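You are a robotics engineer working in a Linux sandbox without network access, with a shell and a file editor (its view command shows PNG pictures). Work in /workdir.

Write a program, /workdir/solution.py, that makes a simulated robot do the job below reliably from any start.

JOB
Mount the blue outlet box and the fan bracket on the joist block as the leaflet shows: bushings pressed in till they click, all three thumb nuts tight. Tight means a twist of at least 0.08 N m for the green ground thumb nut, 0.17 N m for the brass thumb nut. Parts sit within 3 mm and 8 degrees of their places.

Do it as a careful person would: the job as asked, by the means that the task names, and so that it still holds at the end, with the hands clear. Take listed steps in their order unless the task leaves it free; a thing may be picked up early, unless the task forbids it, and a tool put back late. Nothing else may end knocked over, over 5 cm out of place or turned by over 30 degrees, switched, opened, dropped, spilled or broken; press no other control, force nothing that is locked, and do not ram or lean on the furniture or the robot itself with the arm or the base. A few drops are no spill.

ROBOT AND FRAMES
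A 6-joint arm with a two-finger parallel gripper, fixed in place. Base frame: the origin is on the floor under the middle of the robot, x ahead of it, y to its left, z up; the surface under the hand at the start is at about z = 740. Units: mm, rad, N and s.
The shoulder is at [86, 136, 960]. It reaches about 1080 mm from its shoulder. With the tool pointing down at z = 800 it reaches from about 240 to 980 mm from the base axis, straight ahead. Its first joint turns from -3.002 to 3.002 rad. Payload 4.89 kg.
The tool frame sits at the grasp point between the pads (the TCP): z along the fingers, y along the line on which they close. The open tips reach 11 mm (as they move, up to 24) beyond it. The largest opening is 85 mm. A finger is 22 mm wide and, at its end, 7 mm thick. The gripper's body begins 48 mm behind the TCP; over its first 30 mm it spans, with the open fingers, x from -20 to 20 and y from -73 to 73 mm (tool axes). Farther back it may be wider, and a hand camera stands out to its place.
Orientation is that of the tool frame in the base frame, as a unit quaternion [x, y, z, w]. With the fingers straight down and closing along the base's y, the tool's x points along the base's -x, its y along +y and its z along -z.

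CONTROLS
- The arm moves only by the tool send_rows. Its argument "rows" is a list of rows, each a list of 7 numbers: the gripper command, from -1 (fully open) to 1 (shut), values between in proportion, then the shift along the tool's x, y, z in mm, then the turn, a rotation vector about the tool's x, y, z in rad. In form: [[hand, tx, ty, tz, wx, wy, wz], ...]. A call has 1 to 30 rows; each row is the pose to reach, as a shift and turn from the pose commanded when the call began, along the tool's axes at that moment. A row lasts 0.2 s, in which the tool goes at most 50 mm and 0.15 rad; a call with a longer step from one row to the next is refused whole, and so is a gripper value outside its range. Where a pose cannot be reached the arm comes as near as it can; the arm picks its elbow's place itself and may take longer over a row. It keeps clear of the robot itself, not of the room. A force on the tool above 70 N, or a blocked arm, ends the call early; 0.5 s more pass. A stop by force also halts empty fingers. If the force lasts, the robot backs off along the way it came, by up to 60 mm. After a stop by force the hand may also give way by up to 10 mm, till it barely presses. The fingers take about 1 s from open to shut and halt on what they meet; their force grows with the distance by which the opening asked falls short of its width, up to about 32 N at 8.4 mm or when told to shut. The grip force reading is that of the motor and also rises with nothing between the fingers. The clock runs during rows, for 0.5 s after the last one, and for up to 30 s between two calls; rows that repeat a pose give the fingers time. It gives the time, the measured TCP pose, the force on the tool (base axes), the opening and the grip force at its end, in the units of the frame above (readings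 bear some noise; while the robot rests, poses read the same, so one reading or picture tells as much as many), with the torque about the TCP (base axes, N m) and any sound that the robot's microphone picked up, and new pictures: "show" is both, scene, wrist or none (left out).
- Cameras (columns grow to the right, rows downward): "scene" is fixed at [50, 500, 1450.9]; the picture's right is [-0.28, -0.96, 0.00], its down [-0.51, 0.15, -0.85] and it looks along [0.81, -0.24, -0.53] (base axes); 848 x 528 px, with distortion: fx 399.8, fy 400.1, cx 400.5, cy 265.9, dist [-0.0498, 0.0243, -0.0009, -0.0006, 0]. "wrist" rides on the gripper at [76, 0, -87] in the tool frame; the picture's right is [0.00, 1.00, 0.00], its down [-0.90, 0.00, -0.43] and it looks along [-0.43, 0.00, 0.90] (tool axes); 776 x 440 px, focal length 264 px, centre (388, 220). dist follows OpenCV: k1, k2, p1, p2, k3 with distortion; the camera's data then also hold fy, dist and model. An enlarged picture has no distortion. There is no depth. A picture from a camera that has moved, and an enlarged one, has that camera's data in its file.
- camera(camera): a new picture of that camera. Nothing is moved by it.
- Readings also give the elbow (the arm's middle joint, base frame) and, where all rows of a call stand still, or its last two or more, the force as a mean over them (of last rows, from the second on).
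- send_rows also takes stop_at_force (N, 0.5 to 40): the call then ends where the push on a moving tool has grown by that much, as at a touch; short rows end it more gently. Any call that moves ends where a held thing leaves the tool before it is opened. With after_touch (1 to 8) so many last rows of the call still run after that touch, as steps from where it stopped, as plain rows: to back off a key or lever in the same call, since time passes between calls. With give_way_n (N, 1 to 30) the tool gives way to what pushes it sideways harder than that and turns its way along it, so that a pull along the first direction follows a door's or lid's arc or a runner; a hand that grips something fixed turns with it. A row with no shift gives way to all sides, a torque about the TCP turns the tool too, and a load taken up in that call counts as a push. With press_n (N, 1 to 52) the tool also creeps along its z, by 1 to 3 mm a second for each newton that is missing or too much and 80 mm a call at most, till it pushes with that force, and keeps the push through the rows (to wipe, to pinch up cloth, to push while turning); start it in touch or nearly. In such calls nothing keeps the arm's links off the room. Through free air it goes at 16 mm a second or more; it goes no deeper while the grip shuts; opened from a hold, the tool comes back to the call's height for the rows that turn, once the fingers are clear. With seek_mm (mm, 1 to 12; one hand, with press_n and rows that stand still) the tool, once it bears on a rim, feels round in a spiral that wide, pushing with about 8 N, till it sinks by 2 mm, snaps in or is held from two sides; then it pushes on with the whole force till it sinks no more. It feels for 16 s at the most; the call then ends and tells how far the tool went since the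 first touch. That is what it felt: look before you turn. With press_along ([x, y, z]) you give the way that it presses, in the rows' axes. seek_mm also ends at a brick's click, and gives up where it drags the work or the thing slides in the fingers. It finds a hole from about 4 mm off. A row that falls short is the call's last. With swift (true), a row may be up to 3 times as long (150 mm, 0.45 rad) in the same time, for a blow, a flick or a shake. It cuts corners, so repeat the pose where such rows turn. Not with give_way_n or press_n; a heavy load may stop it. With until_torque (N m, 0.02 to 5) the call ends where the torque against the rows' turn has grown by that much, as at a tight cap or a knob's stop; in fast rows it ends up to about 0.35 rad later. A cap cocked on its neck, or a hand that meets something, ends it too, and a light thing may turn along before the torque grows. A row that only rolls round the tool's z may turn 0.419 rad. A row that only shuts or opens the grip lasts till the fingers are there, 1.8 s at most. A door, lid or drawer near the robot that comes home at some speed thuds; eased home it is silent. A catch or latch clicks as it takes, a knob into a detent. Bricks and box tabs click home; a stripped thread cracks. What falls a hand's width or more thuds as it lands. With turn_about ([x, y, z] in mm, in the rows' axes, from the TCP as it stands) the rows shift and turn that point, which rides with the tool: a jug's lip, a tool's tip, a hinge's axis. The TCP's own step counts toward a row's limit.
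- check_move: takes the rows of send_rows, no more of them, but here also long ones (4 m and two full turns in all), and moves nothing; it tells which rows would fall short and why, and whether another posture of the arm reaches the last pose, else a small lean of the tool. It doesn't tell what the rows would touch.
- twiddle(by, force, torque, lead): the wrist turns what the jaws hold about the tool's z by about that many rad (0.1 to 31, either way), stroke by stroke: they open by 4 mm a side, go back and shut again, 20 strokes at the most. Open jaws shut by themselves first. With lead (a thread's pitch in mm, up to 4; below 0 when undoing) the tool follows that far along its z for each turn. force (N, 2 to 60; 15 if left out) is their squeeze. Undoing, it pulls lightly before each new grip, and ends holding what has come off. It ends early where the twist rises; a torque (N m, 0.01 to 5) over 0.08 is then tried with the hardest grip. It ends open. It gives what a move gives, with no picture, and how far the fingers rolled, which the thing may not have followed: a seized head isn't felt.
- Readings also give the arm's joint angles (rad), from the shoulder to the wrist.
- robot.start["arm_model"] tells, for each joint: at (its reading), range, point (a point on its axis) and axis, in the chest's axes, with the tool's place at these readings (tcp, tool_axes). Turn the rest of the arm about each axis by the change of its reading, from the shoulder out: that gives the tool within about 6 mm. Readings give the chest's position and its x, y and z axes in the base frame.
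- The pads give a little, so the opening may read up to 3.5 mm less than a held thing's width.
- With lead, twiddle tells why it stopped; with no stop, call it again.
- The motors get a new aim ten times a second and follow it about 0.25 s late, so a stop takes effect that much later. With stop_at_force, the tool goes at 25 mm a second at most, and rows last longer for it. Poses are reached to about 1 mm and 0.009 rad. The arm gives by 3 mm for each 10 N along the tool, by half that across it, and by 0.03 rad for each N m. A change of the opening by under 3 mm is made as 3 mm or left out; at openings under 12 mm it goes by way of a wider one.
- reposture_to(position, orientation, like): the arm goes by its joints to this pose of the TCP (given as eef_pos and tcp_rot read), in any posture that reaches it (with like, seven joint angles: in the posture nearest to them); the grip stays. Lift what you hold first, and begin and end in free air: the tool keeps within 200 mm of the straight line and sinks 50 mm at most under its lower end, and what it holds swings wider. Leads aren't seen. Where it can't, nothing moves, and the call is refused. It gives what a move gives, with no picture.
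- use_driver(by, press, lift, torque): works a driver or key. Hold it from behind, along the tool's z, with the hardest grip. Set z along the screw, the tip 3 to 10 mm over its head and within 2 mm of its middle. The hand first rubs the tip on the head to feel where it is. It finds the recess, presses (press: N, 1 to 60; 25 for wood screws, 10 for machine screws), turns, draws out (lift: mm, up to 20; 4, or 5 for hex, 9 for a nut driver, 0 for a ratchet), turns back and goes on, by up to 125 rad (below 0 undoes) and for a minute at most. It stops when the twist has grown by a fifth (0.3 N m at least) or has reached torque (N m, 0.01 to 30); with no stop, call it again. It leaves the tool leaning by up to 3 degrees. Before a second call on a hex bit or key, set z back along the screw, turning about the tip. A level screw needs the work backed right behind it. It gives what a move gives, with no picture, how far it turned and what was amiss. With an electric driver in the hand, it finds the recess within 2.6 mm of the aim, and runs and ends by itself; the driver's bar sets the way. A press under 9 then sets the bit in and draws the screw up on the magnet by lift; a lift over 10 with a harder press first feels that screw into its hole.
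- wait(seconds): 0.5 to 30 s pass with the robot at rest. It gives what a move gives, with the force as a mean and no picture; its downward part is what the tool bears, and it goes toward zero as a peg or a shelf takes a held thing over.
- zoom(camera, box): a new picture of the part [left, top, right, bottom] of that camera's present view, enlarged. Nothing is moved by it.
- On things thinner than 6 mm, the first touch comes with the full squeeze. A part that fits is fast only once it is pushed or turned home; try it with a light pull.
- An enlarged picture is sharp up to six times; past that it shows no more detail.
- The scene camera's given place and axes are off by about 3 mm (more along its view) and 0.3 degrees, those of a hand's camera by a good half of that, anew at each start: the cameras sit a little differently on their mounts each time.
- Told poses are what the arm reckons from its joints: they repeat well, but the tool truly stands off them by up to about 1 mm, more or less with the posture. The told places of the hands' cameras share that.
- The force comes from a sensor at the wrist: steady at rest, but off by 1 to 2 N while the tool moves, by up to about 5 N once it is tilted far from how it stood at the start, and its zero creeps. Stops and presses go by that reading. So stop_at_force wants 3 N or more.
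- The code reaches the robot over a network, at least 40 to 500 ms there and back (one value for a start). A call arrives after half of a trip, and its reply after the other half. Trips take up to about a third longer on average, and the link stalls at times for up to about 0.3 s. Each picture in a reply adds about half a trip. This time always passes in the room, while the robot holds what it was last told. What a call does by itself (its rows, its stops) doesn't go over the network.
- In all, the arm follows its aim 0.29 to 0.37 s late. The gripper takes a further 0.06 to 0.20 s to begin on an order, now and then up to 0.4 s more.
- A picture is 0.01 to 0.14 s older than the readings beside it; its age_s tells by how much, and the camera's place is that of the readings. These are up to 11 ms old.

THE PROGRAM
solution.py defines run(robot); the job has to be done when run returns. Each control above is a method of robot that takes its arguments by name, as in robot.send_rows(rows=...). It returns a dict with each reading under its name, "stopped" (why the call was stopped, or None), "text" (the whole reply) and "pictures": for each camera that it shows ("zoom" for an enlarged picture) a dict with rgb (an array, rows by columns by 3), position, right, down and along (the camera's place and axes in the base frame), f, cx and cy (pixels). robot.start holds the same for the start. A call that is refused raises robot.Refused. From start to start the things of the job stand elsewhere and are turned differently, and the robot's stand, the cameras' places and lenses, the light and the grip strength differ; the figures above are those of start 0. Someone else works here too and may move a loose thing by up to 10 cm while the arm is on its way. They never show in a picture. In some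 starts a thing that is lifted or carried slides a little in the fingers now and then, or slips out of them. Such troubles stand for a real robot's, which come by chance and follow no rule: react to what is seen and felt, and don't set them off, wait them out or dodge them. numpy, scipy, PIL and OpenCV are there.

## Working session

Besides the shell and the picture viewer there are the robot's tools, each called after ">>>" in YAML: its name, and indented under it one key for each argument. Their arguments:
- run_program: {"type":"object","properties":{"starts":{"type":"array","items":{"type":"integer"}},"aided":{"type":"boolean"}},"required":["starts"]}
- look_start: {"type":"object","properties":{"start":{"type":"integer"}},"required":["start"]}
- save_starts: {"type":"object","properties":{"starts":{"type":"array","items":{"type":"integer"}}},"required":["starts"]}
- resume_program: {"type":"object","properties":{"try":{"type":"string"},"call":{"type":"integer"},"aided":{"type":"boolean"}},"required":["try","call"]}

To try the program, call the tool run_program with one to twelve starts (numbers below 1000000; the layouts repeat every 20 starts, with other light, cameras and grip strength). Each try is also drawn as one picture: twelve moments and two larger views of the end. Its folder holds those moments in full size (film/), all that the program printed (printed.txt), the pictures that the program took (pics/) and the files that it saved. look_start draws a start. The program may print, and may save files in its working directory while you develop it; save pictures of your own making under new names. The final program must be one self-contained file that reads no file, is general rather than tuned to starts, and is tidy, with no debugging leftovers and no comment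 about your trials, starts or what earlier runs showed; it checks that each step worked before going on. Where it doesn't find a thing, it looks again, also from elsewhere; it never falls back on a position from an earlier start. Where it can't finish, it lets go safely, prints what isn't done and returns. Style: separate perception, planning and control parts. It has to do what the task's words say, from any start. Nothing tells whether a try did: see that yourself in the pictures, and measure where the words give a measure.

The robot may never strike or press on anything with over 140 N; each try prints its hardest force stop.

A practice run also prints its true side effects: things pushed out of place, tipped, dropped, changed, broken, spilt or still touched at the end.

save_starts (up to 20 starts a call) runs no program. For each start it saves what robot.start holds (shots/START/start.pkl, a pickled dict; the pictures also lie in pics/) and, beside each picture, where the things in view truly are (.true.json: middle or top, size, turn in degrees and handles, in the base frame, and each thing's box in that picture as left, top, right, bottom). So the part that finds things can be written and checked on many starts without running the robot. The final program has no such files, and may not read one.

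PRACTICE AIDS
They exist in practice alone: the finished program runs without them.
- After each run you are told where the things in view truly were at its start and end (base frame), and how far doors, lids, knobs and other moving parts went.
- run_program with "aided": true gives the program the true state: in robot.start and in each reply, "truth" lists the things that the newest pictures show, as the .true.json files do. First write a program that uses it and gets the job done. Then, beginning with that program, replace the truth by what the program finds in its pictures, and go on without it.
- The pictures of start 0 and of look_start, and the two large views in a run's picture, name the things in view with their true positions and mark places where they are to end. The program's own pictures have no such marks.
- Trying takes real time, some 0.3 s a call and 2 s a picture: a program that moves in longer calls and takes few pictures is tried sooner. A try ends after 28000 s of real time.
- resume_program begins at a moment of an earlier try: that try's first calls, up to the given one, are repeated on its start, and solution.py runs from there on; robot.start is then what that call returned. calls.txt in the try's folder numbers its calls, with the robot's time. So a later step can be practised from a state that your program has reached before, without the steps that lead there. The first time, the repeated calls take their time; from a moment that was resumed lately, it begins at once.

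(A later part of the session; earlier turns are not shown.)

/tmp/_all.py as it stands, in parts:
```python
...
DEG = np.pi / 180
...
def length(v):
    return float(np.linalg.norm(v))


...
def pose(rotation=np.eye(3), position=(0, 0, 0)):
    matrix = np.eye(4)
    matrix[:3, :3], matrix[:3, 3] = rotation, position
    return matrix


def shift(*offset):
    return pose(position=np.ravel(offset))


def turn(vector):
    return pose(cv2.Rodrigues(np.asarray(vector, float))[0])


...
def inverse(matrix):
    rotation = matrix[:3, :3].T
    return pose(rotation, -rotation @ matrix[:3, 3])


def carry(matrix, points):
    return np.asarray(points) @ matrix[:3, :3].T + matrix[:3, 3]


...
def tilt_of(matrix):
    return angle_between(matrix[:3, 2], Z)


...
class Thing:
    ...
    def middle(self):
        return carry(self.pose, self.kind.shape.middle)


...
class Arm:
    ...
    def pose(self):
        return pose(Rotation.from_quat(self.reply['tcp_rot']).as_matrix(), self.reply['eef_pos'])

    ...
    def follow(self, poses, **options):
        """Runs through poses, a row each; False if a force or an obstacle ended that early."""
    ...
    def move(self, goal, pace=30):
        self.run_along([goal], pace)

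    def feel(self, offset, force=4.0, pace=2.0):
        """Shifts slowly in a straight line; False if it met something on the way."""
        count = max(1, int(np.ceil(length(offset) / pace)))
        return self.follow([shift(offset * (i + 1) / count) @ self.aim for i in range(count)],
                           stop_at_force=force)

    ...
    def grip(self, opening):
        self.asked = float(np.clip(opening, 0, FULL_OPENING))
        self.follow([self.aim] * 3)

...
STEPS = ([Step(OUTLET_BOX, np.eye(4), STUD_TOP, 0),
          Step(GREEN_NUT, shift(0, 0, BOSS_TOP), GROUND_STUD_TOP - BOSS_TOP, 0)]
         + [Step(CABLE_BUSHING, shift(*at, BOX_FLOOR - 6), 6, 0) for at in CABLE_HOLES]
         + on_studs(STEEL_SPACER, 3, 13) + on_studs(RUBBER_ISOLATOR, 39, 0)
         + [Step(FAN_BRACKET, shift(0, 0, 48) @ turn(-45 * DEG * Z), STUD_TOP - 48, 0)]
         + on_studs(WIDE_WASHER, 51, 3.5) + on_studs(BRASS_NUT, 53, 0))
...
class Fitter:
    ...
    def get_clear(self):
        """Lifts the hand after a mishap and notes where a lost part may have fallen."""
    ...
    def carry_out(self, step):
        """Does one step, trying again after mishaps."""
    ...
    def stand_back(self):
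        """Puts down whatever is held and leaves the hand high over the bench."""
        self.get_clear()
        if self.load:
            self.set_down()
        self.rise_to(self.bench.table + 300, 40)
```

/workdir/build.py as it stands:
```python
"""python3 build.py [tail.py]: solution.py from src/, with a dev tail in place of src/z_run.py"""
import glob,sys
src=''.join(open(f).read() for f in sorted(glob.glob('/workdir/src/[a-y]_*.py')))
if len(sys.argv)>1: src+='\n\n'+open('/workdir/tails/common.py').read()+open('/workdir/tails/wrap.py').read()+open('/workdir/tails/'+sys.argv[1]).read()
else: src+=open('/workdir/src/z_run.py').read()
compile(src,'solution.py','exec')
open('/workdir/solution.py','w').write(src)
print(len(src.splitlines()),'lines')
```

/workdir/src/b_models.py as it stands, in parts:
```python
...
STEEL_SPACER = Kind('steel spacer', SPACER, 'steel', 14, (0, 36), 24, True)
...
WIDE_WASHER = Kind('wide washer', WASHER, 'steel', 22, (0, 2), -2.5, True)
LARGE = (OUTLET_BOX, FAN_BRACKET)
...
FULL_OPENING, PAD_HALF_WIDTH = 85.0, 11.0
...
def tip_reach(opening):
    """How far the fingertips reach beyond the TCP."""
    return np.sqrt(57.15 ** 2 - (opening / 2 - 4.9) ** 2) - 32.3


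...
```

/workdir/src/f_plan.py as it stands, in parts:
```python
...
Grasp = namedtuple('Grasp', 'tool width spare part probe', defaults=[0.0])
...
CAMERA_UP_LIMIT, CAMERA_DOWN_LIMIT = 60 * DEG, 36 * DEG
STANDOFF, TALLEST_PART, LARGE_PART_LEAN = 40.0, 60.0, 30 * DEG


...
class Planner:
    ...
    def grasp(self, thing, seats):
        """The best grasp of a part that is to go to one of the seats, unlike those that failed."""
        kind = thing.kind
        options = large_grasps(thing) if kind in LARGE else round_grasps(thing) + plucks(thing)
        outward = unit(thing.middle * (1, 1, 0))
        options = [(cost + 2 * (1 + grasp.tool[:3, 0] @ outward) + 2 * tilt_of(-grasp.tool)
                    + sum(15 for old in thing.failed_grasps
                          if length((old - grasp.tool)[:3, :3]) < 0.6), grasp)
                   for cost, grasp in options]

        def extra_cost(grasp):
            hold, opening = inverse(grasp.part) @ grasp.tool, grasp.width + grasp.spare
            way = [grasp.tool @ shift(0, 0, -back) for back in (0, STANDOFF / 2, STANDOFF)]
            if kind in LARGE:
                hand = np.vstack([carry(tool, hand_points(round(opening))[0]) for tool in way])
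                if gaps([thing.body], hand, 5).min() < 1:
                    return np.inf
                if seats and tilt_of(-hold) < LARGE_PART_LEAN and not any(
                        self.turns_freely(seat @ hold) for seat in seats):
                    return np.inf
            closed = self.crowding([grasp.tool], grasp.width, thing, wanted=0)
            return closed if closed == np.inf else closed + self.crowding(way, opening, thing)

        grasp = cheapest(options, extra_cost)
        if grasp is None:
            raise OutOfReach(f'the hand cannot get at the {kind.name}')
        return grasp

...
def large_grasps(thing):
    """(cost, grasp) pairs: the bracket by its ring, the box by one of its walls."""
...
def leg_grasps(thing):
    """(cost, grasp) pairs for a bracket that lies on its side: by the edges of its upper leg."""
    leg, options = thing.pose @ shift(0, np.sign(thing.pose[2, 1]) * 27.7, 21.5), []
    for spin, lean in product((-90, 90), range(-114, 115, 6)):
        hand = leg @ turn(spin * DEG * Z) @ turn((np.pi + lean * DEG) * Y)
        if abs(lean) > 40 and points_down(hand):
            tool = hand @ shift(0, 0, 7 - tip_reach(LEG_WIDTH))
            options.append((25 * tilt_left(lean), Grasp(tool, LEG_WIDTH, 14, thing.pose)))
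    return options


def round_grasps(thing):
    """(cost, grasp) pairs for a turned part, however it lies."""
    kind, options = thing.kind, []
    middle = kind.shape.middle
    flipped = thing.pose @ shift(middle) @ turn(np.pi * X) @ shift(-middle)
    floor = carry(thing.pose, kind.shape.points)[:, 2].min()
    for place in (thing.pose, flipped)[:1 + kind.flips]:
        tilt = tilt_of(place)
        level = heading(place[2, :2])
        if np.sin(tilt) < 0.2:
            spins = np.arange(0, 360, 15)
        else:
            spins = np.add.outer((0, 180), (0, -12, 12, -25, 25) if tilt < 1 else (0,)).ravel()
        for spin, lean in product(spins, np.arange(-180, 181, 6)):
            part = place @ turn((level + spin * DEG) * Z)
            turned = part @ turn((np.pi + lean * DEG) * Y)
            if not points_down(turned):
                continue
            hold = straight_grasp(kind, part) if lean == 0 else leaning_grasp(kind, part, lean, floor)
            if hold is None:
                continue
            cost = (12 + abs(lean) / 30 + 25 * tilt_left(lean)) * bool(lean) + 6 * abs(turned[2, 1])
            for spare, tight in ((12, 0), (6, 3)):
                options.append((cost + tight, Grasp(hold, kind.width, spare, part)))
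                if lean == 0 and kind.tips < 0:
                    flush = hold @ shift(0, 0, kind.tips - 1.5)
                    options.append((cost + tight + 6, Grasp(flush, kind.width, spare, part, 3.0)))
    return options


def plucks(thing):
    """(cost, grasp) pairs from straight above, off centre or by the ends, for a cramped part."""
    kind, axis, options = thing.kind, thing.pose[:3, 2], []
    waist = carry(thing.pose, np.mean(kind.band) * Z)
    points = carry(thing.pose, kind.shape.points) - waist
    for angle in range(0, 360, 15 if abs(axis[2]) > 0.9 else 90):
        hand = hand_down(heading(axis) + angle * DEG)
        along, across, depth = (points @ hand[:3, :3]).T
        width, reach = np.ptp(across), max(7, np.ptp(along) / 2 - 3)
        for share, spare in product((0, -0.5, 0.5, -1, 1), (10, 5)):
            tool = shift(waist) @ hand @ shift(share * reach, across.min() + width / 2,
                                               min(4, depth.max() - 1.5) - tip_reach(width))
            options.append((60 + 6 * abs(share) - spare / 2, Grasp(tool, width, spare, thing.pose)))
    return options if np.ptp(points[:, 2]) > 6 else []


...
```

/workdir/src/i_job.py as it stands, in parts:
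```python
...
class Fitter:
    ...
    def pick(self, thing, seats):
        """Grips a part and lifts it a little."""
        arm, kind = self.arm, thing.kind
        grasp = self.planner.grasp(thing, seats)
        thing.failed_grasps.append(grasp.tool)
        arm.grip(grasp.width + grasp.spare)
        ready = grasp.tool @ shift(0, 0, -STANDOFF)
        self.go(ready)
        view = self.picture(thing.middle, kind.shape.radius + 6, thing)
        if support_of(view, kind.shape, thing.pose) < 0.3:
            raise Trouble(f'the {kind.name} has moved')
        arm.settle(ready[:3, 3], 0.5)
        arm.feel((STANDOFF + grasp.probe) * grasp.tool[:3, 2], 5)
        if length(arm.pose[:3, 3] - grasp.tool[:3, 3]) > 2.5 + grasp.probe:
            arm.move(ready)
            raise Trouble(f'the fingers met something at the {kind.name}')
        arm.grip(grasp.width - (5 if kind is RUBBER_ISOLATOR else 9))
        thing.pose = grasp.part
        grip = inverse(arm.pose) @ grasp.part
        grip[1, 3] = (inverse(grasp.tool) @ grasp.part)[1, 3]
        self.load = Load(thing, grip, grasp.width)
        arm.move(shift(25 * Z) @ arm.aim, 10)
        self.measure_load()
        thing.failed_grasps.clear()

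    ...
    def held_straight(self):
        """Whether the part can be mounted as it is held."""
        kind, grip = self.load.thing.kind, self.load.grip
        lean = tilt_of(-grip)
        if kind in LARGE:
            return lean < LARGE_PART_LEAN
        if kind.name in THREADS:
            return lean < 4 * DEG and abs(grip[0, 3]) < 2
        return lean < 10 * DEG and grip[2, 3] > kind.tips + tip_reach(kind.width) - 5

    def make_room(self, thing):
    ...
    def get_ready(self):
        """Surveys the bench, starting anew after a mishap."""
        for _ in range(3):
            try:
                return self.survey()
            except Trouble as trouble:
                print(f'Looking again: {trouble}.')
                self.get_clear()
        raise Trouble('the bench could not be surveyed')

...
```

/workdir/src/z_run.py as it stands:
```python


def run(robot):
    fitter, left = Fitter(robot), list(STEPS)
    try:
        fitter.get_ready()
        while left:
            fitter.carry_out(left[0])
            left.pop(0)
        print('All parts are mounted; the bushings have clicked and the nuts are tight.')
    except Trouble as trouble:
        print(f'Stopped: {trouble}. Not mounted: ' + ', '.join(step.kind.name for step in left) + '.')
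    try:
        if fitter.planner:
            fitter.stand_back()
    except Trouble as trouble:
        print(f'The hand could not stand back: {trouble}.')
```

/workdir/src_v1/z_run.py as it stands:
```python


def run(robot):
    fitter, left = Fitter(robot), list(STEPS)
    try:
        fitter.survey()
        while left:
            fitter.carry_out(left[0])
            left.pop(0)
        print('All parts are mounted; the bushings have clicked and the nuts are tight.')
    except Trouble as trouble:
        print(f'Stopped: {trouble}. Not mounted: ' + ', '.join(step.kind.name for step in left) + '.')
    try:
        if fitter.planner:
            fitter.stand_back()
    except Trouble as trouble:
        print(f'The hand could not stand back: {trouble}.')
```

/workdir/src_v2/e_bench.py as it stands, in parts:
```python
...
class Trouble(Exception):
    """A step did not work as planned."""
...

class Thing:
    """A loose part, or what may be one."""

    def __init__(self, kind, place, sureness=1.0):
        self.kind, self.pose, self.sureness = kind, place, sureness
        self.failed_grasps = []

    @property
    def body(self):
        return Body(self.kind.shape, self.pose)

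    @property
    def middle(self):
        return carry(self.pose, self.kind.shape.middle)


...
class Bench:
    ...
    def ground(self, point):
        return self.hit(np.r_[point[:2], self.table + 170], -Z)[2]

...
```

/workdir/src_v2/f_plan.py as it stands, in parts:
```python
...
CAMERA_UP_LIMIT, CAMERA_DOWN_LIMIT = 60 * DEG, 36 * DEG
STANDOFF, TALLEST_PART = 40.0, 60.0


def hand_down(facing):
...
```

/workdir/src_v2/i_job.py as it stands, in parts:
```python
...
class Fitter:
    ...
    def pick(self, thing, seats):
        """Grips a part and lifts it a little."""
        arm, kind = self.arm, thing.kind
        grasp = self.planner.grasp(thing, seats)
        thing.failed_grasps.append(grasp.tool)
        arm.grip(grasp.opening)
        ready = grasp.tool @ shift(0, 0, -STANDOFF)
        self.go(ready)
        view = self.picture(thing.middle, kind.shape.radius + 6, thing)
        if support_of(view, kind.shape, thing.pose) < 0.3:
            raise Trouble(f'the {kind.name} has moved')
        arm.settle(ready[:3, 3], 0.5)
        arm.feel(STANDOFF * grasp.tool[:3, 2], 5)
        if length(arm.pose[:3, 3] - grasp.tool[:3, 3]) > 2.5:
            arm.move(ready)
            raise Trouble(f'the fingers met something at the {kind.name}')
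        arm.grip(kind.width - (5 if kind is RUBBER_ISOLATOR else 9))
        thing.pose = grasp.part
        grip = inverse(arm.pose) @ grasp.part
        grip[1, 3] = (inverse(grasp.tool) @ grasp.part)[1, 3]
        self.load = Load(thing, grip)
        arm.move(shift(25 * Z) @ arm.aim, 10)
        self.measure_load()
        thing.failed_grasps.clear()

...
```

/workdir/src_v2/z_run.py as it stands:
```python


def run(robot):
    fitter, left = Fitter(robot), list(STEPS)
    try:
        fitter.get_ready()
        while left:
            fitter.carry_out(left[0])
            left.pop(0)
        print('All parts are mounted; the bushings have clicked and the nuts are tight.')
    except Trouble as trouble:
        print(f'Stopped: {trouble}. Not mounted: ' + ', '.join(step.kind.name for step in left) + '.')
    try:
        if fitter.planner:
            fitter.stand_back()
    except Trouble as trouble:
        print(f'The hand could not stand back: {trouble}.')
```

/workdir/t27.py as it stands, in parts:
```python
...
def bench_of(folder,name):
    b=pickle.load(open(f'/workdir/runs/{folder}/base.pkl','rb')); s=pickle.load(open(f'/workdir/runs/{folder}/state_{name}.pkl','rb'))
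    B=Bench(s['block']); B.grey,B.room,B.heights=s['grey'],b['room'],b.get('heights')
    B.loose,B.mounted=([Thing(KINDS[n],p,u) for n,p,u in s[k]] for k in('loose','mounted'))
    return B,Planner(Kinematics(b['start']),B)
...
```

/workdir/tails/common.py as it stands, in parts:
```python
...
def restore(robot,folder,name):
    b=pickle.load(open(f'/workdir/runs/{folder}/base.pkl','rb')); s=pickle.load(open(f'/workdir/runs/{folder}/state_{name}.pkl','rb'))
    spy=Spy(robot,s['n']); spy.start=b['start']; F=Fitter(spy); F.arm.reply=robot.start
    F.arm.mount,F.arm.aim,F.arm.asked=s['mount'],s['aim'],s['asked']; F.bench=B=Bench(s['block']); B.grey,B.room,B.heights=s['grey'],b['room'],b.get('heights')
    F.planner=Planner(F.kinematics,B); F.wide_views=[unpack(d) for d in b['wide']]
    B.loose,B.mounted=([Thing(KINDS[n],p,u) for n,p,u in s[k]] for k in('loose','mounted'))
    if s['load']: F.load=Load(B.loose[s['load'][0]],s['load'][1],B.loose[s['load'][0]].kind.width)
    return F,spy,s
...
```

```bash
cd /workdir && cut -c1-260 runs/034*/printed.txt | head -60; cat t27.py | head -30
```

```text
  inspect [1, 2] wide washer [ 587.3 -434.5  749.7] [ 587.29 -434.48  748.7 ] T0.0 Y-0.0 sure 0.74 hover 0.3 guesses [0, 0]
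   [599] send_rows {'stop_at_force': 3} 24 p [587.6, -434.5, 772.6] F [-0.3, 0.2, 1.3] T [-0.05, -0.07, -0.05] o 26.9 0.2 stopped in row 21: the force on the tool changed by as much as was asked; the commanded pose now lies on the r
    pitch 0 touch aim 772.56 p [ 587.7 -434.6  772.5] Fz 2.0 o 26.9 0.1 None
    pressed aim 764.69 p [ 587.6 -434.7  772.5] Fz 18.8 o 27.2 1.9 None
    closed aim 764.69 p [ 587.9 -434.5  774.4] Fz 22.3 o 17.6 3.3 None
    up aim 783.14 p [ 587.4 -434.3  782.9] Fz 0.7 o 20.0 0.1 None
  inspect [4, 5] wide washer [ 586.5 -433.8  750.2] [ 586.54 -433.84  749.24] T0.0 Y0.0 sure 0.72 hover 0.9 guesses [0, 0]
   [621] send_rows {'stop_at_force': 3} 24 p [584.6, -433.0, 774.9] F [0.1, 0.7, 2.1] T [-0.2, -0.13, 0.0] o 27.2 0.0 stopped in row 23: the force on the tool changed by as much as was asked; the commanded pose now lies on the r
    pitch 20 touch aim 774.92 p [ 584.5 -433.   774.9] Fz 0.9 o 27.2 0.0 None
    pressed aim 774.22 p [ 584.9 -433.2  774.9] Fz 8.0 o 27.2 0.6 None
    closed aim 774.22 p [ 585.  -433.2  775.3] Fz 7.4 o 20.8 20.2 None
    up aim 788.23 p [ 584.8 -432.8  787.6] Fz 0.4 o 20.8 20.4 None
  inspect [7, 8] wide washer [ 585.  -454.4  747. ] [ 585.03 -454.42  746.04] T0.0 Y0.0 sure 0.00 hover -2.3 guesses [0, 0]
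lost
exec(open('/workdir/dev.py').read())
KINDS={k.name:k for k in LARGE+SMALL}
def bench_of(folder,name):
    b=pickle.load(open(f'/workdir/runs/{folder}/base.pkl','rb')); s=pickle.load(open(f'/workdir/runs/{folder}/state_{name}.pkl','rb'))
    B=Bench(s['block']); B.grey,B.room,B.heights=s['grey'],b['room'],b.get('heights')
    B.loose,B.mounted=([Thing(KINDS[n],p,u) for n,p,u in s[k]] for k in('loose','mounted'))
    return B,Planner(Kinematics(b['start']),B)
if __name__=='__main__':
  B,P=bench_of('027_start120','step7'); B.loose=[t for t in B.loose if t.kind is not FAN_BRACKET]
  ims=[]
  for n in (3,4,5):
    d=pickle.load(open(f'runs/027_start120/scan{n}.pkl','rb')); v=unpack(d['wide'][0]); v.screens=B.standing()
    for st,pt in sorted(sightings(v,FAN_BRACKET,B),key=lambda s:-s[0])[:5]:
        t0=time.time(); t=recognise(v,FAN_BRACKET,pt,B,0.3*BRACKET.radius+6,fallen_postures(FAN_BRACKET))
        print(n,f'{st:.2f}',pt,t.middle,f'T{tilt_of(t.pose)/DEG:.0f} {t.sureness:.2f} {time.time()-t0:.0f}s')
  for n in (149,150,155,156):
    v,_,_=noted('027_start120',n)
    t0=time.time(); t=recognise(v,FAN_BRACKET,np.array([780,-585,775.]),B,16,fallen_postures(FAN_BRACKET))
    print(n,t.middle,t.pose[:3,0],f'T{tilt_of(t.pose)/DEG:.0f} {t.sureness:.2f} {time.time()-t0:.0f}s')
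    cv2.imwrite(f'/tmp/o{n}.jpg',overlay(v,[t.body])); ims.append(f'/tmp/o{n}.jpg')
  mont(ims,'/tmp/m.png',2,0.7)
```

```bash
cd /workdir && python3 - <<'E'
import re
def sub(f,a,b,n=1):
    s=open(f).read(); assert s.count(a)==n,(f,a,s.count(a)); open(f,'w').write(s.replace(a,b))
f='src/f_plan.py'
sub(f,'''            for spare, tight in ((12, 0), (6, 3)):
                options.append((cost + tight, Grasp(hold, kind.width, spare, part)))
                if lean == 0 and kind.tips < 0:
                    flush = hold @ shift(0, 0, kind.tips - 1.5)
                    options.append((cost + tight + 6, Grasp(flush, kind.width, spare, part, 3.0)))
    return options
''','''            options += [(cost + tight, Grasp(hold, kind.width, spare, part))
                        for spare, tight in ((12, 0), (6, 3))]
    return options


def scoops(thing):
    """(cost, grasp) pairs for a washer that lies flat: the pads' corners slide over the ground."""
    kind, options = thing.kind, []
    for spin, spare in product(range(0, 360, 15), (8, 5)):
        part = thing.pose @ turn(spin * DEG * Z)
        tool = (part @ shift(1.5, 0, 2) @ turn((np.pi + SCOOP_LEAN) * Y)
                @ shift(PAD_HALF_WIDTH, 0, -tip_reach(kind.width)))
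        options.append((16 - spare / 2, Grasp(tool, kind.width, spare, part, 5.0)))
    return options
''')
sub(f,'''        options = large_grasps(thing) if kind in LARGE else round_grasps(thing) + plucks(thing)
''','''        if kind in LARGE:
            options = large_grasps(thing)
        else:
            options = round_grasps(thing) + (scoops if kind is WIDE_WASHER else plucks)(thing)
''')
sub(f,'''    return options if np.ptp(points[:, 2]) > 6 else []
''','''    return options
''')
sub(f,'''STANDOFF, TALLEST_PART, LARGE_PART_LEAN = 40.0, 60.0, 30 * DEG
''','''STANDOFF, TALLEST_PART = 40.0, 60.0
LARGE_PART_LEAN, SCOOP_LEAN = 30 * DEG, 20 * DEG
''')
f='src/i_job.py'
sub(f,'''        arm.feel((STANDOFF + grasp.probe) * grasp.tool[:3, 2], 5)
        if length(arm.pose[:3, 3] - grasp.tool[:3, 3]) > 2.5 + grasp.probe:
            arm.move(ready)
            raise Trouble(f'the fingers met something at the {kind.name}')
''','''        arm.feel(STANDOFF * grasp.tool[:3, 2], 5)
        if length(arm.pose[:3, 3] - grasp.tool[:3, 3]) > 2.5:
            arm.move(ready)
            raise Trouble(f'the fingers met something at the {kind.name}')
        if grasp.probe:
            arm.feel(-grasp.probe * Z, 3, 0.5)
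            arm.follow([shift(-0.7 * Z) @ arm.aim] * 3)
''')
sub(f,'''        return lean < 10 * DEG and grip[2, 3] > kind.tips + tip_reach(kind.width) - 5
''','''        most = 10 * DEG + SCOOP_LEAN * (kind is WIDE_WASHER)
        return lean < most and grip[2, 3] > kind.tips + tip_reach(kind.width) - 5
''')
sub(f,'''            except Trouble as trouble:
                print(f'Looking again''','''            except MISHAPS as trouble:
                print(f'Looking again''')
sub(f,'''            except Trouble as trouble:
                print(f'Trying again''','''            except MISHAPS as trouble:
                print(f'Trying again''')
sub('src/z_run.py','except Trouble as','except MISHAPS as',2)
sub('src/e_bench.py','''class Thing:
''','''# A picture that shows too little can also end a fit with a numerical error.
MISHAPS = (Trouble, ValueError, IndexError, ArithmeticError, cv2.error)


class Thing:
''')
E
cat > /tmp/a.py <<'E'
exec(open('/workdir/dev.py').read())
t=Thing(WIDE_WASHER,shift(500,0,748))
c,g=scoops(t)[0]
print(g.tool, carry(g.tool,[(x,0,tip_reach(22)) for x in(-11,11)]), inverse(g.tool)@g.part, tip_reach(22))
E
python3 build.py; python3 /tmp/a.py
```

```text
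2212 lines
[[ -0.94   0.    -0.34 499.55]
 [  0.     1.     0.     0.  ]
 [  0.34   0.    -0.94 776.81]
 [  0.     0.     0.     1.  ]] [[501.5    0.   750.  ]
 [480.83   0.   757.52]] [[ -0.94   0.     0.34 -10.27]
 [  0.     1.     0.     0.  ]
 [ -0.34   0.    -0.94  26.92]
 [  0.     0.     0.     1.  ]] 24.523520658262633
```

```bash
cd /workdir && cat > tails/res.py <<'E'
def run(robot):
    F,spy,s=restore(robot,'031_start120','step8'); spy.n=588; F.arm.aim=F.arm.pose; F.arm.asked=F.arm.opening; A=F.arm
    F.get_clear()
    t=Thing(WIDE_WASHER,shift(587.3,-434.6,748.3)); F.bench.loose=[x for x in F.bench.loose if x.kind is not WIDE_WASHER or x.middle[0]<600]+[t]
    print([(x.kind.name,x.middle) for x in F.bench.loose],len(F.bench.mounted))
    spy.loud=True
    F.carry_out(STEPS[9])
    spy.loud=False
    F.stand_back()
E
python3 build.py res.py
```

```text
2339 lines
```

>>> resume_program:
  try: "runs/031_start120"
  call: 588

```text
start 120: the program ran to its end; ended at 2079 s after 76 calls; force stops 0; side effects: none; picture: runs/035_start120/film.png
truly, at the start (base frame, mm): blue outlet box middle [507.0, 129.0, 767.0], turned 61.0 degrees; steel spacer middle [789.0, 45.0, 758.0], turned 123.0 degrees; rubber isolator middle [667.0, -656.0, 744.0], turned -35.0 degrees; wide washer middle [628.0, -470.0, 759.0], turned -90.0 degrees; steel spacer middle [522.0, -51.0, 767.0], turned -66.0 degrees; rubber isolator middle [411.0, -477.0, 744.0], turned 60.0 degrees; wide washer middle [568.0, -470.0, 759.0], turned -90.0 degrees; ball seat bracket middle [760.0, -517.0, 772.0], turned 15.0 degrees; green ground thumb nut middle [640.0, 178.0, 748.0], turned 108.0 degrees; cable bushing middle [723.0, -190.0, 758.0], turned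 106.0 degrees; brass thumb nut middle [628.0, -535.0, 756.0], turned 90.0 degrees; cable bushing middle [776.0, 118.0, 749.0], turned 58.0 degrees; brass thumb nut middle [568.0, -535.0, 756.0], turned 90.0 degrees
truly, at the end (base frame, mm): blue outlet box middle [598.0, -239.0, 814.0], turned -90.0 degrees; steel spacer middle [640.0, -281.0, 816.0], turned 79.0 degrees; rubber isolator middle [639.0, -281.0, 838.0], turned -3.0 degrees; wide washer middle [641.0, -281.0, 847.0], turned -178.0 degrees; ball seat bracket middle [598.0, -239.0, 868.0], turned -45.0 degrees; green ground thumb nut middle [598.0, -239.0, 810.0], turned 68.0 degrees; cable bushing middle [570.0, -267.0, 801.0], turned 164.0 degrees; brass thumb nut middle [628.0, -535.0, 756.0], turned 90.0 degrees; brass thumb nut middle [568.0, -535.0, 756.0], turned 90.0 degrees; joist block middle [598.0, -239.0, 803.0], turned -90.0 degrees; grey kit board middle [623.0, -240.0, 751.0], turned -90.0 degrees; outlet box leaflet middle [897.0, -213.0, 873.0], turned -87.0 degrees
[585.8, -433.9, 777.5] F [-0.5, 0.5, 0.7] T [-0.06, -0.07, 0.0] o 30.7 0.0 
   [643] send_rows {'stop_at_force': 3} 10 p [586.4, -433.9, 774.5] F [-1.1, 0.4, 1.2] T [-0.04, -0.16, 0.01] o 30.7 0.1 stopped in row 10: the force on the tool changed by as much as was asked; the commanded pose now lies on the r
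   [644] send_rows {} 3 p [586.7, -433.9, 774.5] F [-0.2, 0.3, 3.2] T [0.04, -0.11, -0.02] o 30.7 0.0 mean force: [-0.35, 0.29, 2.58]
   [645] send_rows {} 3 p [585.6, -433.7, 775.1] F [-0.3, 0.0, 4.5] T [-0.05, -0.13, -0.01] o 20.8 37.3 mean force: [-0.48, 0.57, 4.85]
   [646] send_rows {} 6 p [585.5, -434.2, 798.7] F [-0.8, 0.2, -0.2] T [-0.03, -0.1, -0.03] o 20.8 37.6 
  held 14 [-9.24  0.1  24.98] was [-9.6   0.   24.86] rot [-0.01 -0.12 -0.  ] sup 0.77 free [-8.89  0.14 24.52] [0.35 0.48 0.  ] open 20.8
   [648] send_rows {} 21 p [639.6, -281.5, 912.6] F [-0.7, 1.1, 1.1] T [-0.19, -0.19, 0.0] o 20.8 37.9 
  held 15 [-9.28  0.12 25.02] was [-9.24  0.1  24.98] rot [-0.04 -0.05 -0.  ] sup 0.70 free [-9.03  0.12 24.69] [-0.51  0.48 -0.  ] open 20.8
  drift 16 [-0. -0. -0.] sup 0.17
   [650] send_rows {} 5 p [639.6, -281.5, 889.0] F [-0.5, 1.2, 0.9] T [-0.21, -0.13, -0.01] o 20.8 37.4 
   [651] send_rows {} 2 p [639.6, -281.5, 889.1] F [-0.4, 1.5, 0.7] T [-0.24, -0.11, 0.0] o 20.8 37.3 
   [652] send_rows {} 2 p [639.6, -281.5, 889.1] F [-0.5, 1.3, 0.7] T [-0.22, -0.12, 0.0] o 20.8 37.6 
   [653] send_rows {} 2 p [639.6, -280.6, 888.9] F [-0.5, 1.3, 0.9] T [-0.23, -0.14, -0.01] o 20.8 37.4 
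   [654] send_rows {} 2 p [638.2, -280.8, 889.1] F [-0.3, 1.1, 0.8] T [-0.2, -0.09, -0.02] o 20.8 37.3 
   [655] send_rows {} 2 p [639.8, -281.5, 889.0] F [-0.2, 1.4, 1.0] T [-0.24, -0.1, 0.0] o 20.8 37.5 
  height 17.06 lateral [ 0.59 -0.3 ]
   [656] send_rows {'stop_at_force': 6} 10 p [639.6, -281.6, 875.1] F [-0.3, 1.2, 1.2] T [-0.22, -0.1, 0.01] o 20.8 37.0 
  height 3.16 lateral [ 0.39 -0.4 ]
   [657] send_rows {} 3 p [639.6, -281.5, 875.1] F [-0.4, 1.3, 1.3] T [-0.23, -0.12, 0.0] o 28.0 0.0 mean force: [-0.32, 1.37, 1.24]
   [658] send_rows {} 7 p [651.0, -288.9, 912.6] F [-0.4, 1.4, 0.8] T [-0.25, -0.12, -0.02] o 28.0 0.1 
   [659] send_rows {} 10 p [646.2, -293.6, 931.2] F [-0.5, -1.0, 0.4] T [0.14, -0.09, -0.02] o 28.0 0.1 
   [661] send_rows {} 14 p [652.8, -277.5, 930.4] F [-0.5, -0.5, 0.7] T [0.04, -0.09, -0.04] o 28.0 0.0 
  check [17, 18] [ 0.22 -0.12  0.43] T0.1 Y0.5 sup 0.85 in block [ 42.13 -42.21  51.43]
## saved step9 at call 662, pics 20, t=2072.8
```

```bash
cd /workdir && ls runs | tail -5 && grep -n "" runs/027_start121/printed.txt | sed -n '/saved step4/,+30p' | cut -c1-200; sed -n '340,355p' runs/027_start121/calls.txt | cut -c1-160
```

```text
031_start120
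032_start120
033_start120
034_start120
035_start120
115:## saved step4 at call 330, pics 118, t=1015.0
116:===== 5 steel spacer real 1275s
117:  block [88, 89] [ 0.14 -0.09  0.  ] T0.0 Y0.0 sup 0.83 box [-0.23  0.35  0.19] T0.2 Y1.2
118:  inspect [90, 91] steel spacer [ 379.8 -321.2  757.9] [ 379.77 -321.2   739.91] T0.0 Y7.8 sure 0.78 hover -0.1 guesses [0, 0]
119:  grasp lean 0 tilt 0 facing -38 open 26 at [ 379.77 -321.2   788.72]
120:  held 92 [-0.01 -0.25 48.45] was [-0.2   0.   48.69] rot [-0.35  0.05 -0.  ] sup 0.74 free [ 0.18 -0.32 48.15] [-0.47  0.01  0.2 ] open 13.5
121:  DROP at share 0.91 [ 491.1 -218.   935.3] call 347
122:Trying again: the move was cut short: (test drop).
123:  check [93, 94] NONE sup 0.05 in block [-42.  42.   3.]
124:  inspect [95, 96] steel spacer [ 517.5 -215.7  804.8] [ 499.5  -216.01  804.54] T89.3 Y30.5 sure 0.86 hover -0.2 guesses [90, 90]
125:  block [97, 98] [-0.04  0.11 -0.  ] T0.0 Y-0.0 sup 0.82 box [-0.19  0.31  0.13] T0.3 Y1.2
126:  inspect [99, 100] steel spacer [ 517.3 -215.8  805. ] [ 499.29 -216.08  805.02] T89.9 Y54.3 sure 0.63 hover 0.2 guesses [90, 90]
127:Trying again: the hand cannot get at the steel spacer.
128:  block [101, 102] [-0.04 -0.02  0.  ] T0.0 Y-0.0 sup 0.82 box [-0.23  0.35  0.33] T0.3 Y1.2
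129:  inspect [103, 104] steel spacer [ 517.5 -215.9  804.7] [ 499.55 -216.23  804.5 ] T89.3 Y6.3 sure 0.58 hover -0.5 guesses [90, 90]
130:Trying again: the hand cannot get at the steel spacer.
131:  block [105, 106] [-0.06  0.02 -0.  ] T0.0 Y0.0 sup 0.82 box [-0.18  0.31  0.08] T0.3 Y1.2
132:  inspect [107, 108] steel spacer [ 517.  -215.6  805.4] [ 535.04 -215.3   805.35] T89.9 Y-110.5 sure 0.63 hover 0.7 guesses [90, 90]
133:Trying again: the hand cannot get at the steel spacer.
134:  block [109, 110] [ 0.19 -0.01  0.  ] T0.0 Y-0.0 sup 0.82 box [-0.2   0.35  0.27] T0.4 Y1.2
135:  inspect [111, 112] steel spacer [ 517.4 -215.8  804.9] [ 499.4  -216.13  804.78] T89.4 Y0.4 sure 0.62 hover -0.2 guesses [90, 90]
136:Trying again: the hand cannot get at the steel spacer.
137:  block [113, 114] [-0.13  0.08 -0.  ] T0.0 Y0.0 sup 0.82 box [-0.11  0.27 -0.04] T0.2 Y1.2
138:  inspect [115, 116] steel spacer [ 517.5 -215.8  804.9] [ 499.54 -216.08  804.76] T89.6 Y78.1 sure 0.61 hover 0.3 guesses [90, 90]
139:Trying again: the hand cannot get at the steel spacer.
140:  block [117, 118] [ 0.04 -0.07 -0.  ] T0.0 Y0.0 sup 0.81 box [-0.14  0.29  0.08] T0.2 Y1.2
141:  inspect [119, 120] steel spacer [ 517.7 -215.8  804.3] [ 499.68 -216.13  804.09] T89.1 Y68.7 sure 0.61 hover -0.6 guesses [90, 90]
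142:Trying again: the hand cannot get at the steel spacer.
143:  block [121, 122] [-0.05  0.08  0.  ] T0.0 Y0.0 sup 0.82 box [-0.22  0.35  0.35] T0.3 Y1.2
144:  inspect [123, 124] steel spacer [ 517.4 -215.8  804.9] [ 499.38 -216.08  804.78] T89.5 Y5.2 sure 0.59 hover -0.3 guesses [90, 90]
145:Trying again: the hand cannot get at the steel spacer.
340 1043.2 s send_rows
341 1043.2 s zoom
342 1044.4 s send_rows
343 1049.1 s send_rows
344 1051.0 s send_rows
345 1052.9 s send_rows
346 1053.0 s zoom
347 1057.5 s send_rows
348 1059.2 s send_rows
349 1060.9 s send_rows
350 1062.6 s send_rows
351 1064.7 s send_rows
352 1067.4 s send_rows
353 1067.5 s zoom
354 1071.4 s send_rows
355 1071.5 s zoom
```

```bash
cd /workdir && cat > tails/res.py <<'E'
def run(robot):
    F,spy,s=restore(robot,'027_start121','step4'); spy.n=349; F.arm.aim=F.arm.pose; F.arm.asked=F.arm.opening; A=F.arm
    F.get_clear()
    t=[x for x in F.bench.loose if x.kind is STEEL_SPACER][-1]; t.pose=shift(499.5,-216,804.6)@turn(np.pi/2*Y)
    try:
        F.carry_out(STEPS[5])
    except Trouble as e: print('STOP',e)
    F.stand_back()
E
python3 build.py res.py
```

```text
2338 lines
```

>>> resume_program:
  try: "runs/027_start121"
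  call: 349

```text
start 121: the program ran to its end; ended at 1279 s after 87 calls; force stops 0; side effects: none; picture: runs/036_start121/film.png
truly, at the start (base frame, mm): blue outlet box middle [618.0, -28.0, 768.0], turned -90.0 degrees; steel spacer middle [379.0, -321.0, 758.0], turned 108.0 degrees; rubber isolator middle [682.0, -324.0, 753.0], turned 90.0 degrees; wide washer middle [578.0, -470.0, 759.0], turned -90.0 degrees; steel spacer middle [745.0, 32.0, 758.0], turned 130.0 degrees; rubber isolator middle [646.0, -155.0, 753.0], turned 170.0 degrees; wide washer middle [518.0, -470.0, 759.0], turned -90.0 degrees; ball seat bracket middle [721.0, -540.0, 771.0], turned 154.0 degrees; green ground thumb nut middle [481.0, -22.0, 756.0], turned 121.0 degrees; cable bushing middle [455.0, 171.0, 749.0], turned 130.0 degrees; brass thumb nut middle [578.0, -535.0, 756.0], turned 90.0 degrees; cable bushing middle [551.0, 85.0, 758.0], turned -162.0 degrees; brass thumb nut middle [518.0, -535.0, 756.0], turned 90.0 degrees; joist block middle [548.0, -240.0, 803.0], turned -90.0 degrees; grey kit board middle [573.0, -240.0, 751.0], turned -90.0 degrees; outlet box leaflet middle [820.0, -241.0, 873.0], turned -92.0 degrees
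truly, at the end (base frame, mm): blue outlet box middle [549.0, -238.0, 814.0], turned -89.0 degrees; steel spacer middle [507.0, -197.0, 816.0], turned -66.0 degrees; rubber isolator middle [682.0, -324.0, 753.0], turned 90.0 degrees; wide washer middle [578.0, -470.0, 759.0], turned -90.0 degrees; steel spacer middle [591.0, -281.0, 816.0], turned 83.0 degrees; rubber isolator middle [646.0, -155.0, 753.0], turned 170.0 degrees; wide washer middle [518.0, -470.0, 759.0], turned -90.0 degrees; ball seat bracket middle [722.0, -540.0, 771.0], turned 154.0 degrees; green ground thumb nut middle [549.0, -238.0, 810.0], turned 115.0 degrees; cable bushing middle [576.0, -210.0, 801.0], turned 167.0 degrees; brass thumb nut middle [578.0, -535.0, 756.0], turned 90.0 degrees; cable bushing middle [521.0, -267.0, 801.0], turned -128.0 degrees; brass thumb nut middle [518.0, -535.0, 756.0], turned 90.0 degrees; joist block middle [549.0, -239.0, 803.0], turned -90.0 degrees; grey kit board middle [573.0, -240.0, 751.0], turned -90.0 degrees; outlet box leaflet middle [820.0, -241.0, 873.0], turned -92.0 degrees
0.3   0.08] T0.3 Y1.2
  inspect [3, 4] steel spacer [ 517.5 -215.6  805.3] [ 535.45 -215.4   805.22] T89.6 Y118.5 sure 0.91 hover 0.6 guesses [90, 90]
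Trying again: the hand cannot get at the steel spacer.
  block [5, 6] [-0.04 -0.15  0.  ] T0.0 Y0.0 sup 0.82 box [-0.21  0.31  0.24] T0.3 Y1.2
  inspect [7, 8] steel spacer [ 517.3 -215.8  805.2] [ 535.28 -215.55  805.2 ] T89.9 Y93.9 sure 0.87 hover 0.3 guesses [90, 90]
Trying again: the hand cannot get at the steel spacer.
  block [9, 10] [-0.14  0.34  0.  ] T0.0 Y-0.0 sup 0.80 box [-0.26  0.37  0.43] T0.4 Y1.2
  inspect [11, 12] steel spacer [ 517.3 -215.8  804.9] [ 535.34 -215.55  804.83] T89.9 Y-178.2 sure 0.89 hover -0.2 guesses [90, 90]
Trying again: the hand cannot get at the steel spacer.
  block [13, 14] [ 0.24 -0.09  0.  ] T0.0 Y0.0 sup 0.82 box [-0.19  0.32  0.4 ] T0.3 Y1.2
  inspect [15, 16] steel spacer [ 517.6 -215.8  804.4] [ 499.66 -216.13  803.62] T87.4 Y-50.9 sure 0.94 hover -1.1 guesses [87, 90]
Trying again: the hand cannot get at the steel spacer.
  block [17, 18] [-0.06 -0.1   0.  ] T0.0 Y-0.0 sup 0.80 box [-0.26  0.35  0.58] T0.4 Y1.2
  inspect [19, 20] steel spacer [ 517.5 -215.7  804.7] [ 499.47 -216.01  804.58] T89.6 Y81.6 sure 0.88 hover -0.7 guesses [90, 90]
  grasp lean 66 tilt 24 facing -179 open 14.0+6 probe 0.0 at [ 530.16 -215.48  826.23]
  held 21 [-20.37   0.12  32.56] was [-19.9    0.    32.65] rot [ 0.03 -0.14 -0.  ] sup 0.72 free [-20.15   0.18  32.03] [ 0.15 -0.29 -3.94] open 14.1
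  set_down 402
   [405] send_rows {'stop_at_force': 3} 24 p [372.7, -352.3, 774.7] F [-1.3, 0.9, 0.5] T [-0.15, -0.13, 0.03] o 14.1 43.3 stopped in row 24: the force on the tool changed by as much as was asked; the commanded pose now lies on the r
  set down done 407
  inspect [22, 23] steel spacer [ 360.1 -339.9  758.1] [ 360.06 -339.95  740.13] T0.0 Y7.6 sure 0.83 hover 0.1 guesses [0, 0]
  grasp lean 0 tilt 0 facing -47 open 14.0+12 probe 0.0 at [ 360.06 -339.95  788.94]
  held 24 [ 0.64 -0.15 48.39] was [ 0.6   0.   48.57] rot [-0.32  0.05 -0.  ] sup 0.72 free [ 0.67 -0.18 48.34] [-0.41  0.04  0.1 ] open 14.1
  held 25 [ 0.69 -0.14 48.42] was [ 0.64 -0.15 48.39] rot [ 0.05  0.14 -0.  ] sup 0.71 free [ 0.87 -0.14 48.11] [0.07 0.07 0.  ] open 13.5
  drift 26 [-0.21 -0.14 -0.  ] sup 0.89
  height 64.87 lateral [-0.15 -0.49]
  height 12.17 lateral [ 0.05 -0.29]
  check [27, 28] [ 0.29 -0.05  0.47] T0.1 Y3.7 sup 0.89 in block [-41.92  41.8    3.47]
## saved step5 at call 434, pics 29, t=1273.9
```

```bash
cd /workdir && sed -i 's/for share, spare in product((0, -0.5, 0.5, -1, 1), (10, 5)):/for share, spare in product(np.linspace(-1, 1, 11), (10, 5)):/' src/f_plan.py && python3 build.py && cat > /tmp/a.py <<'E'
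exec(open('/workdir/t27.py').read().split("if __name__")[0])
B,P=bench_of('027_start121','step4')
t=[x for x in B.loose if x.kind is STEEL_SPACER][-1]
rng=np.random.default_rng(0)
for k in range(8):
    t.pose=shift(499.5+rng.normal()*.3,-216+rng.normal()*.3,804.6+rng.normal()*.3)@turn(rng.normal()*0.02*Z)@turn(np.pi/2*Y)
    t0=time.time()
    try: g=P.grasp(t,[]); print(g.tool[:3,3],tilt_of(-g.tool)/DEG,g.spare,time.time()-t0)
    except Trouble as e: print(e,time.time()-t0)
E
python3 /tmp/a.py
```

```text
2212 lines
[ 526.54 -215.98  825.6 ] 0.0 10 1.1232147216796875
[ 526.33 -215.38  825.8 ] 0.0 10 1.052882194519043
[ 526.29 -216.36  825.22] 0.0 10 1.0693137645721436
[ 525.8  -216.46  825.04] 0.0 10 0.661414623260498
[ 526.33 -215.53  825.54] 0.0 10 0.6477773189544678
[ 526.46 -215.4   825.21] 0.0 10 0.600043535232544
[ 526.77 -216.47  825.19] 0.0 10 0.6425340175628662
[ 526.36 -216.05  825.11] 0.0 10 0.6385104656219482
```

```bash
cd /workdir && python3 build.py res.py
```

```text
2338 lines
```

>>> resume_program:
  try: "runs/027_start121"
  call: 349

```text
start 121: the program ran to its end; ended at 1210 s after 63 calls; force stops 0; side effects: none; picture: runs/037_start121/film.png
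truly, at the start (base frame, mm): blue outlet box middle [618.0, -28.0, 768.0], turned -90.0 degrees; steel spacer middle [379.0, -321.0, 758.0], turned 108.0 degrees; rubber isolator middle [682.0, -324.0, 753.0], turned 90.0 degrees; wide washer middle [578.0, -470.0, 759.0], turned -90.0 degrees; steel spacer middle [745.0, 32.0, 758.0], turned 130.0 degrees; rubber isolator middle [646.0, -155.0, 753.0], turned 170.0 degrees; wide washer middle [518.0, -470.0, 759.0], turned -90.0 degrees; ball seat bracket middle [721.0, -540.0, 771.0], turned 154.0 degrees; green ground thumb nut middle [481.0, -22.0, 756.0], turned 121.0 degrees; cable bushing middle [455.0, 171.0, 749.0], turned 130.0 degrees; brass thumb nut middle [578.0, -535.0, 756.0], turned 90.0 degrees; cable bushing middle [551.0, 85.0, 758.0], turned -162.0 degrees; brass thumb nut middle [518.0, -535.0, 756.0], turned 90.0 degrees; joist block middle [548.0, -240.0, 803.0], turned -90.0 degrees; grey kit board middle [573.0, -240.0, 751.0], turned -90.0 degrees; outlet box leaflet middle [820.0, -241.0, 873.0], turned -92.0 degrees
truly, at the end (base frame, mm): blue outlet box middle [549.0, -238.0, 814.0], turned -89.0 degrees; steel spacer middle [506.0, -197.0, 816.0], turned 3.0 degrees; rubber isolator middle [682.0, -324.0, 753.0], turned 90.0 degrees; wide washer middle [578.0, -470.0, 759.0], turned -90.0 degrees; steel spacer middle [591.0, -281.0, 816.0], turned 83.0 degrees; rubber isolator middle [646.0, -155.0, 753.0], turned 170.0 degrees; wide washer middle [518.0, -470.0, 759.0], turned -90.0 degrees; ball seat bracket middle [722.0, -540.0, 771.0], turned 154.0 degrees; green ground thumb nut middle [549.0, -238.0, 810.0], turned 115.0 degrees; cable bushing middle [576.0, -210.0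, 801.0], turned 167.0 degrees; brass thumb nut middle [578.0, -535.0, 756.0], turned 90.0 degrees; cable bushing middle [521.0, -267.0, 801.0], turned -128.0 degrees; brass thumb nut middle [518.0, -535.0, 756.0], turned 90.0 degrees; joist block middle [549.0, -239.0, 803.0], turned -90.0 degrees; grey kit board middle [573.0, -240.0, 751.0], turned -90.0 degrees; outlet box leaflet middle [820.0, -241.0, 873.0], turned -92.0 degrees
===== 5 steel spacer real 2s
  block [1, 2] [ 0.08  0.02 -0.  ] T0.0 Y-0.0 sup 0.82 box [-0.12  0.29  0.1 ] T0.2 Y1.2
  inspect [3, 4] steel spacer [ 517.5 -215.6  805.3] [ 535.51 -215.34  805.15] T89.6 Y158.9 sure 0.91 hover 0.5 guesses [90, 90]
  grasp lean 90 tilt 0 facing 1 open 14.0+10 probe 0.0 at [ 526.54 -215.46  826.1 ]
  held 5 [-8.9   0.   21.16] was [-9.17 -0.   21.17] rot [ 0.21  0.28 -0.  ] sup 0.72 free [-8.96 -0.17 21.14] [ 0.54  0.55 -0.  ] open 14.1
  set_down 366
   [368] send_rows {'stop_at_force': 3} 24 p [375.9, -355.2, 761.9] F [-1.3, 1.1, 0.8] T [-0.15, -0.14, 0.03] o 14.1 44.1 stopped in row 24: the force on the tool changed by as much as was asked; the commanded pose now lies on the r
  set down done 370
  inspect [6, 7] steel spacer [ 347.7 -327.5  747. ] [ 334.93 -314.78  746.97] T89.9 Y42.5 sure 0.62 hover -0.1 guesses [90, 90]
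  grasp lean 60 tilt 30 facing -45 open 14.0+12 probe 0.0 at [ 338.87 -318.7   768.46]
  held 8 [-15.23   0.05  33.79] was [-15.36  -0.    33.74] rot [-0.15  0.11  0.  ] sup 0.74 free [-15.17   0.07  33.76] [-0.13  0.17 -4.15] open 14.1
  set_down 382
   [384] send_rows {'stop_at_force': 3} 24 p [355.5, -334.5, 770.4] F [-1.2, 1.1, 0.7] T [-0.15, -0.12, 0.04] o 14.1 37.2 stopped in row 24: the force on the tool changed by as much as was asked; the commanded pose now lies on the r
  set down done 386
  inspect [9, 10] steel spacer [ 339.4 -319.5  758.5] [ 339.39 -319.51  740.5 ] T0.0 Y5.2 sure 0.84 hover 0.5 guesses [0, 0]
  grasp lean 0 tilt 0 facing -44 open 14.0+12 probe 0.0 at [ 339.39 -319.51  789.31]
  held 11 [ 0.43  0.26 48.51] was [ 0.46 -0.   48.5 ] rot [ 0.41 -0.04  0.  ] sup 0.66 free [ 0.4   0.36 48.57] [ 0.58 -0.04  3.01] open 14.1
  held 12 [ 0.51  0.31 48.33] was [ 0.43  0.26 48.51] rot [ 0.12 -0.05  0.  ] sup 0.76 free [ 0.63  0.33 48.12] [ 0.17 -0.11  0.  ] open 14.1
  drift 13 [-0.17  0.01 -0.  ] sup 0.88
  height 65.06 lateral [ 0.4  -0.47]
  height 12.96 lateral [ 0.2  -0.47]
  check [14, 15] [ 0.48  0.05 -0.01] T0.2 Y2.2 sup 0.86 in block [-42.13  41.53   2.99]
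## saved step5 at call 410, pics 17, t=1204.9
```

```bash
cd /workdir && cp -r src src_v3 && python3 build.py && awk 'length>100 {print FILENAME":"FNR": "$0}' src/*.py; python3 - <<'E'
import ast,re,collections
s=open('/workdir/solution.py').read(); t=ast.parse(s)
names=set()
for n in ast.walk(t):
    if isinstance(n,(ast.FunctionDef,ast.ClassDef)): names.add(n.name)
for n in t.body:
    if isinstance(n,ast.Assign):
        for x in ast.walk(n.targets[0]):
            if isinstance(x,ast.Name): names.add(x.id)
for n in sorted(names):
    if len(re.findall(r'\b'+n+r'\b',s))<2: print('unused',n)
print(re.findall(r'.*= lambda.*',s))
E
python3 -m pyflakes solution.py 2>&1 | head; python3 -m pycodestyle --max-line-length=100 solution.py 2>&1 | head -5
```

```text
2212 lines
src/c_vision.py:194:     scores = [np.minimum(2 * edge_equations(view, shift(offset) @ place, points, tangents, reach)[1],
src/d_survey.py:62:         points = carry(place, shape.middle + (shape.points - shape.middle) * (1 + growth / shape.radius))
src/d_survey.py:264:     marks = (streaks.std() / 0.11, streaks.std() / (2 * side.std(0).mean() + 0.01), ends.min() / 0.17,
src/d_survey.py:278:     filled = min(evidence[inside].sum() / (inside.sum() + 1) / (0.4 if kind.colour in ('steel', 'black') else 0.7), 1)
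src/d_survey.py:421:             other = fit_pose([view], shape, shift(-aside) @ place, 1.5, (2, 0.2, 3, 0.01, 0.2, 0.01))
src/f_plan.py:195:                 tool[2, 3] = bench.ground(spots[index]) - min(part[:, 2].min(), pads[:, 2].min()) + 2
src/f_plan.py:287:             hold = straight_grasp(kind, part) if lean == 0 else leaning_grasp(kind, part, lean, floor)
src/i_job.py:28: THREADS = {GREEN_NUT.name: Thread(0.8, 0.125, 4.3, 4.0), BRASS_NUT.name: Thread(1.0, 0.23, 7.0, 7.3)}
src/i_job.py:57:         self.go(self.planner.viewpoint(point, distance, self.arm.opening, heading(point) + aside * DEG,
src/i_job.py:100:                     self.go(self.planner.viewpoint(point, 480, FULL_OPENING, facing, 18 * DEG, 8 * DEG))
src/i_job.py:185:                 fallen = [pose(thing.pose[:3, :3])] * (kind in LARGE and tilt_of(thing.pose) > 12 * DEG)
src/i_job.py:340:         view = self.measure_load(carry(seat, [(x, y, step.entry) for x in (-8, 8) for y in (-8, 8)]))
src/i_job.py:472:         """Sorts things out after a mishap: a part is left in its place only if it lies well there."""
src/z_run.py:12:         print(f'Stopped: {trouble}. Not mounted: ' + ', '.join(step.kind.name for step in left) + '.')
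unused run
['    blur = lambda image: cv2.GaussianBlur(image, (0, 0), 8)', '        shrunk = lambda image: cv2.resize(image.astype(np.float32), None, fx=shrink, fy=shrink,', '    light = lambda rings: np.log(sample(smooth, view.project(carry(place, rings))) + 10)']
python3.13: No module named pyflakes
python3.13: No module named pycodestyle
```

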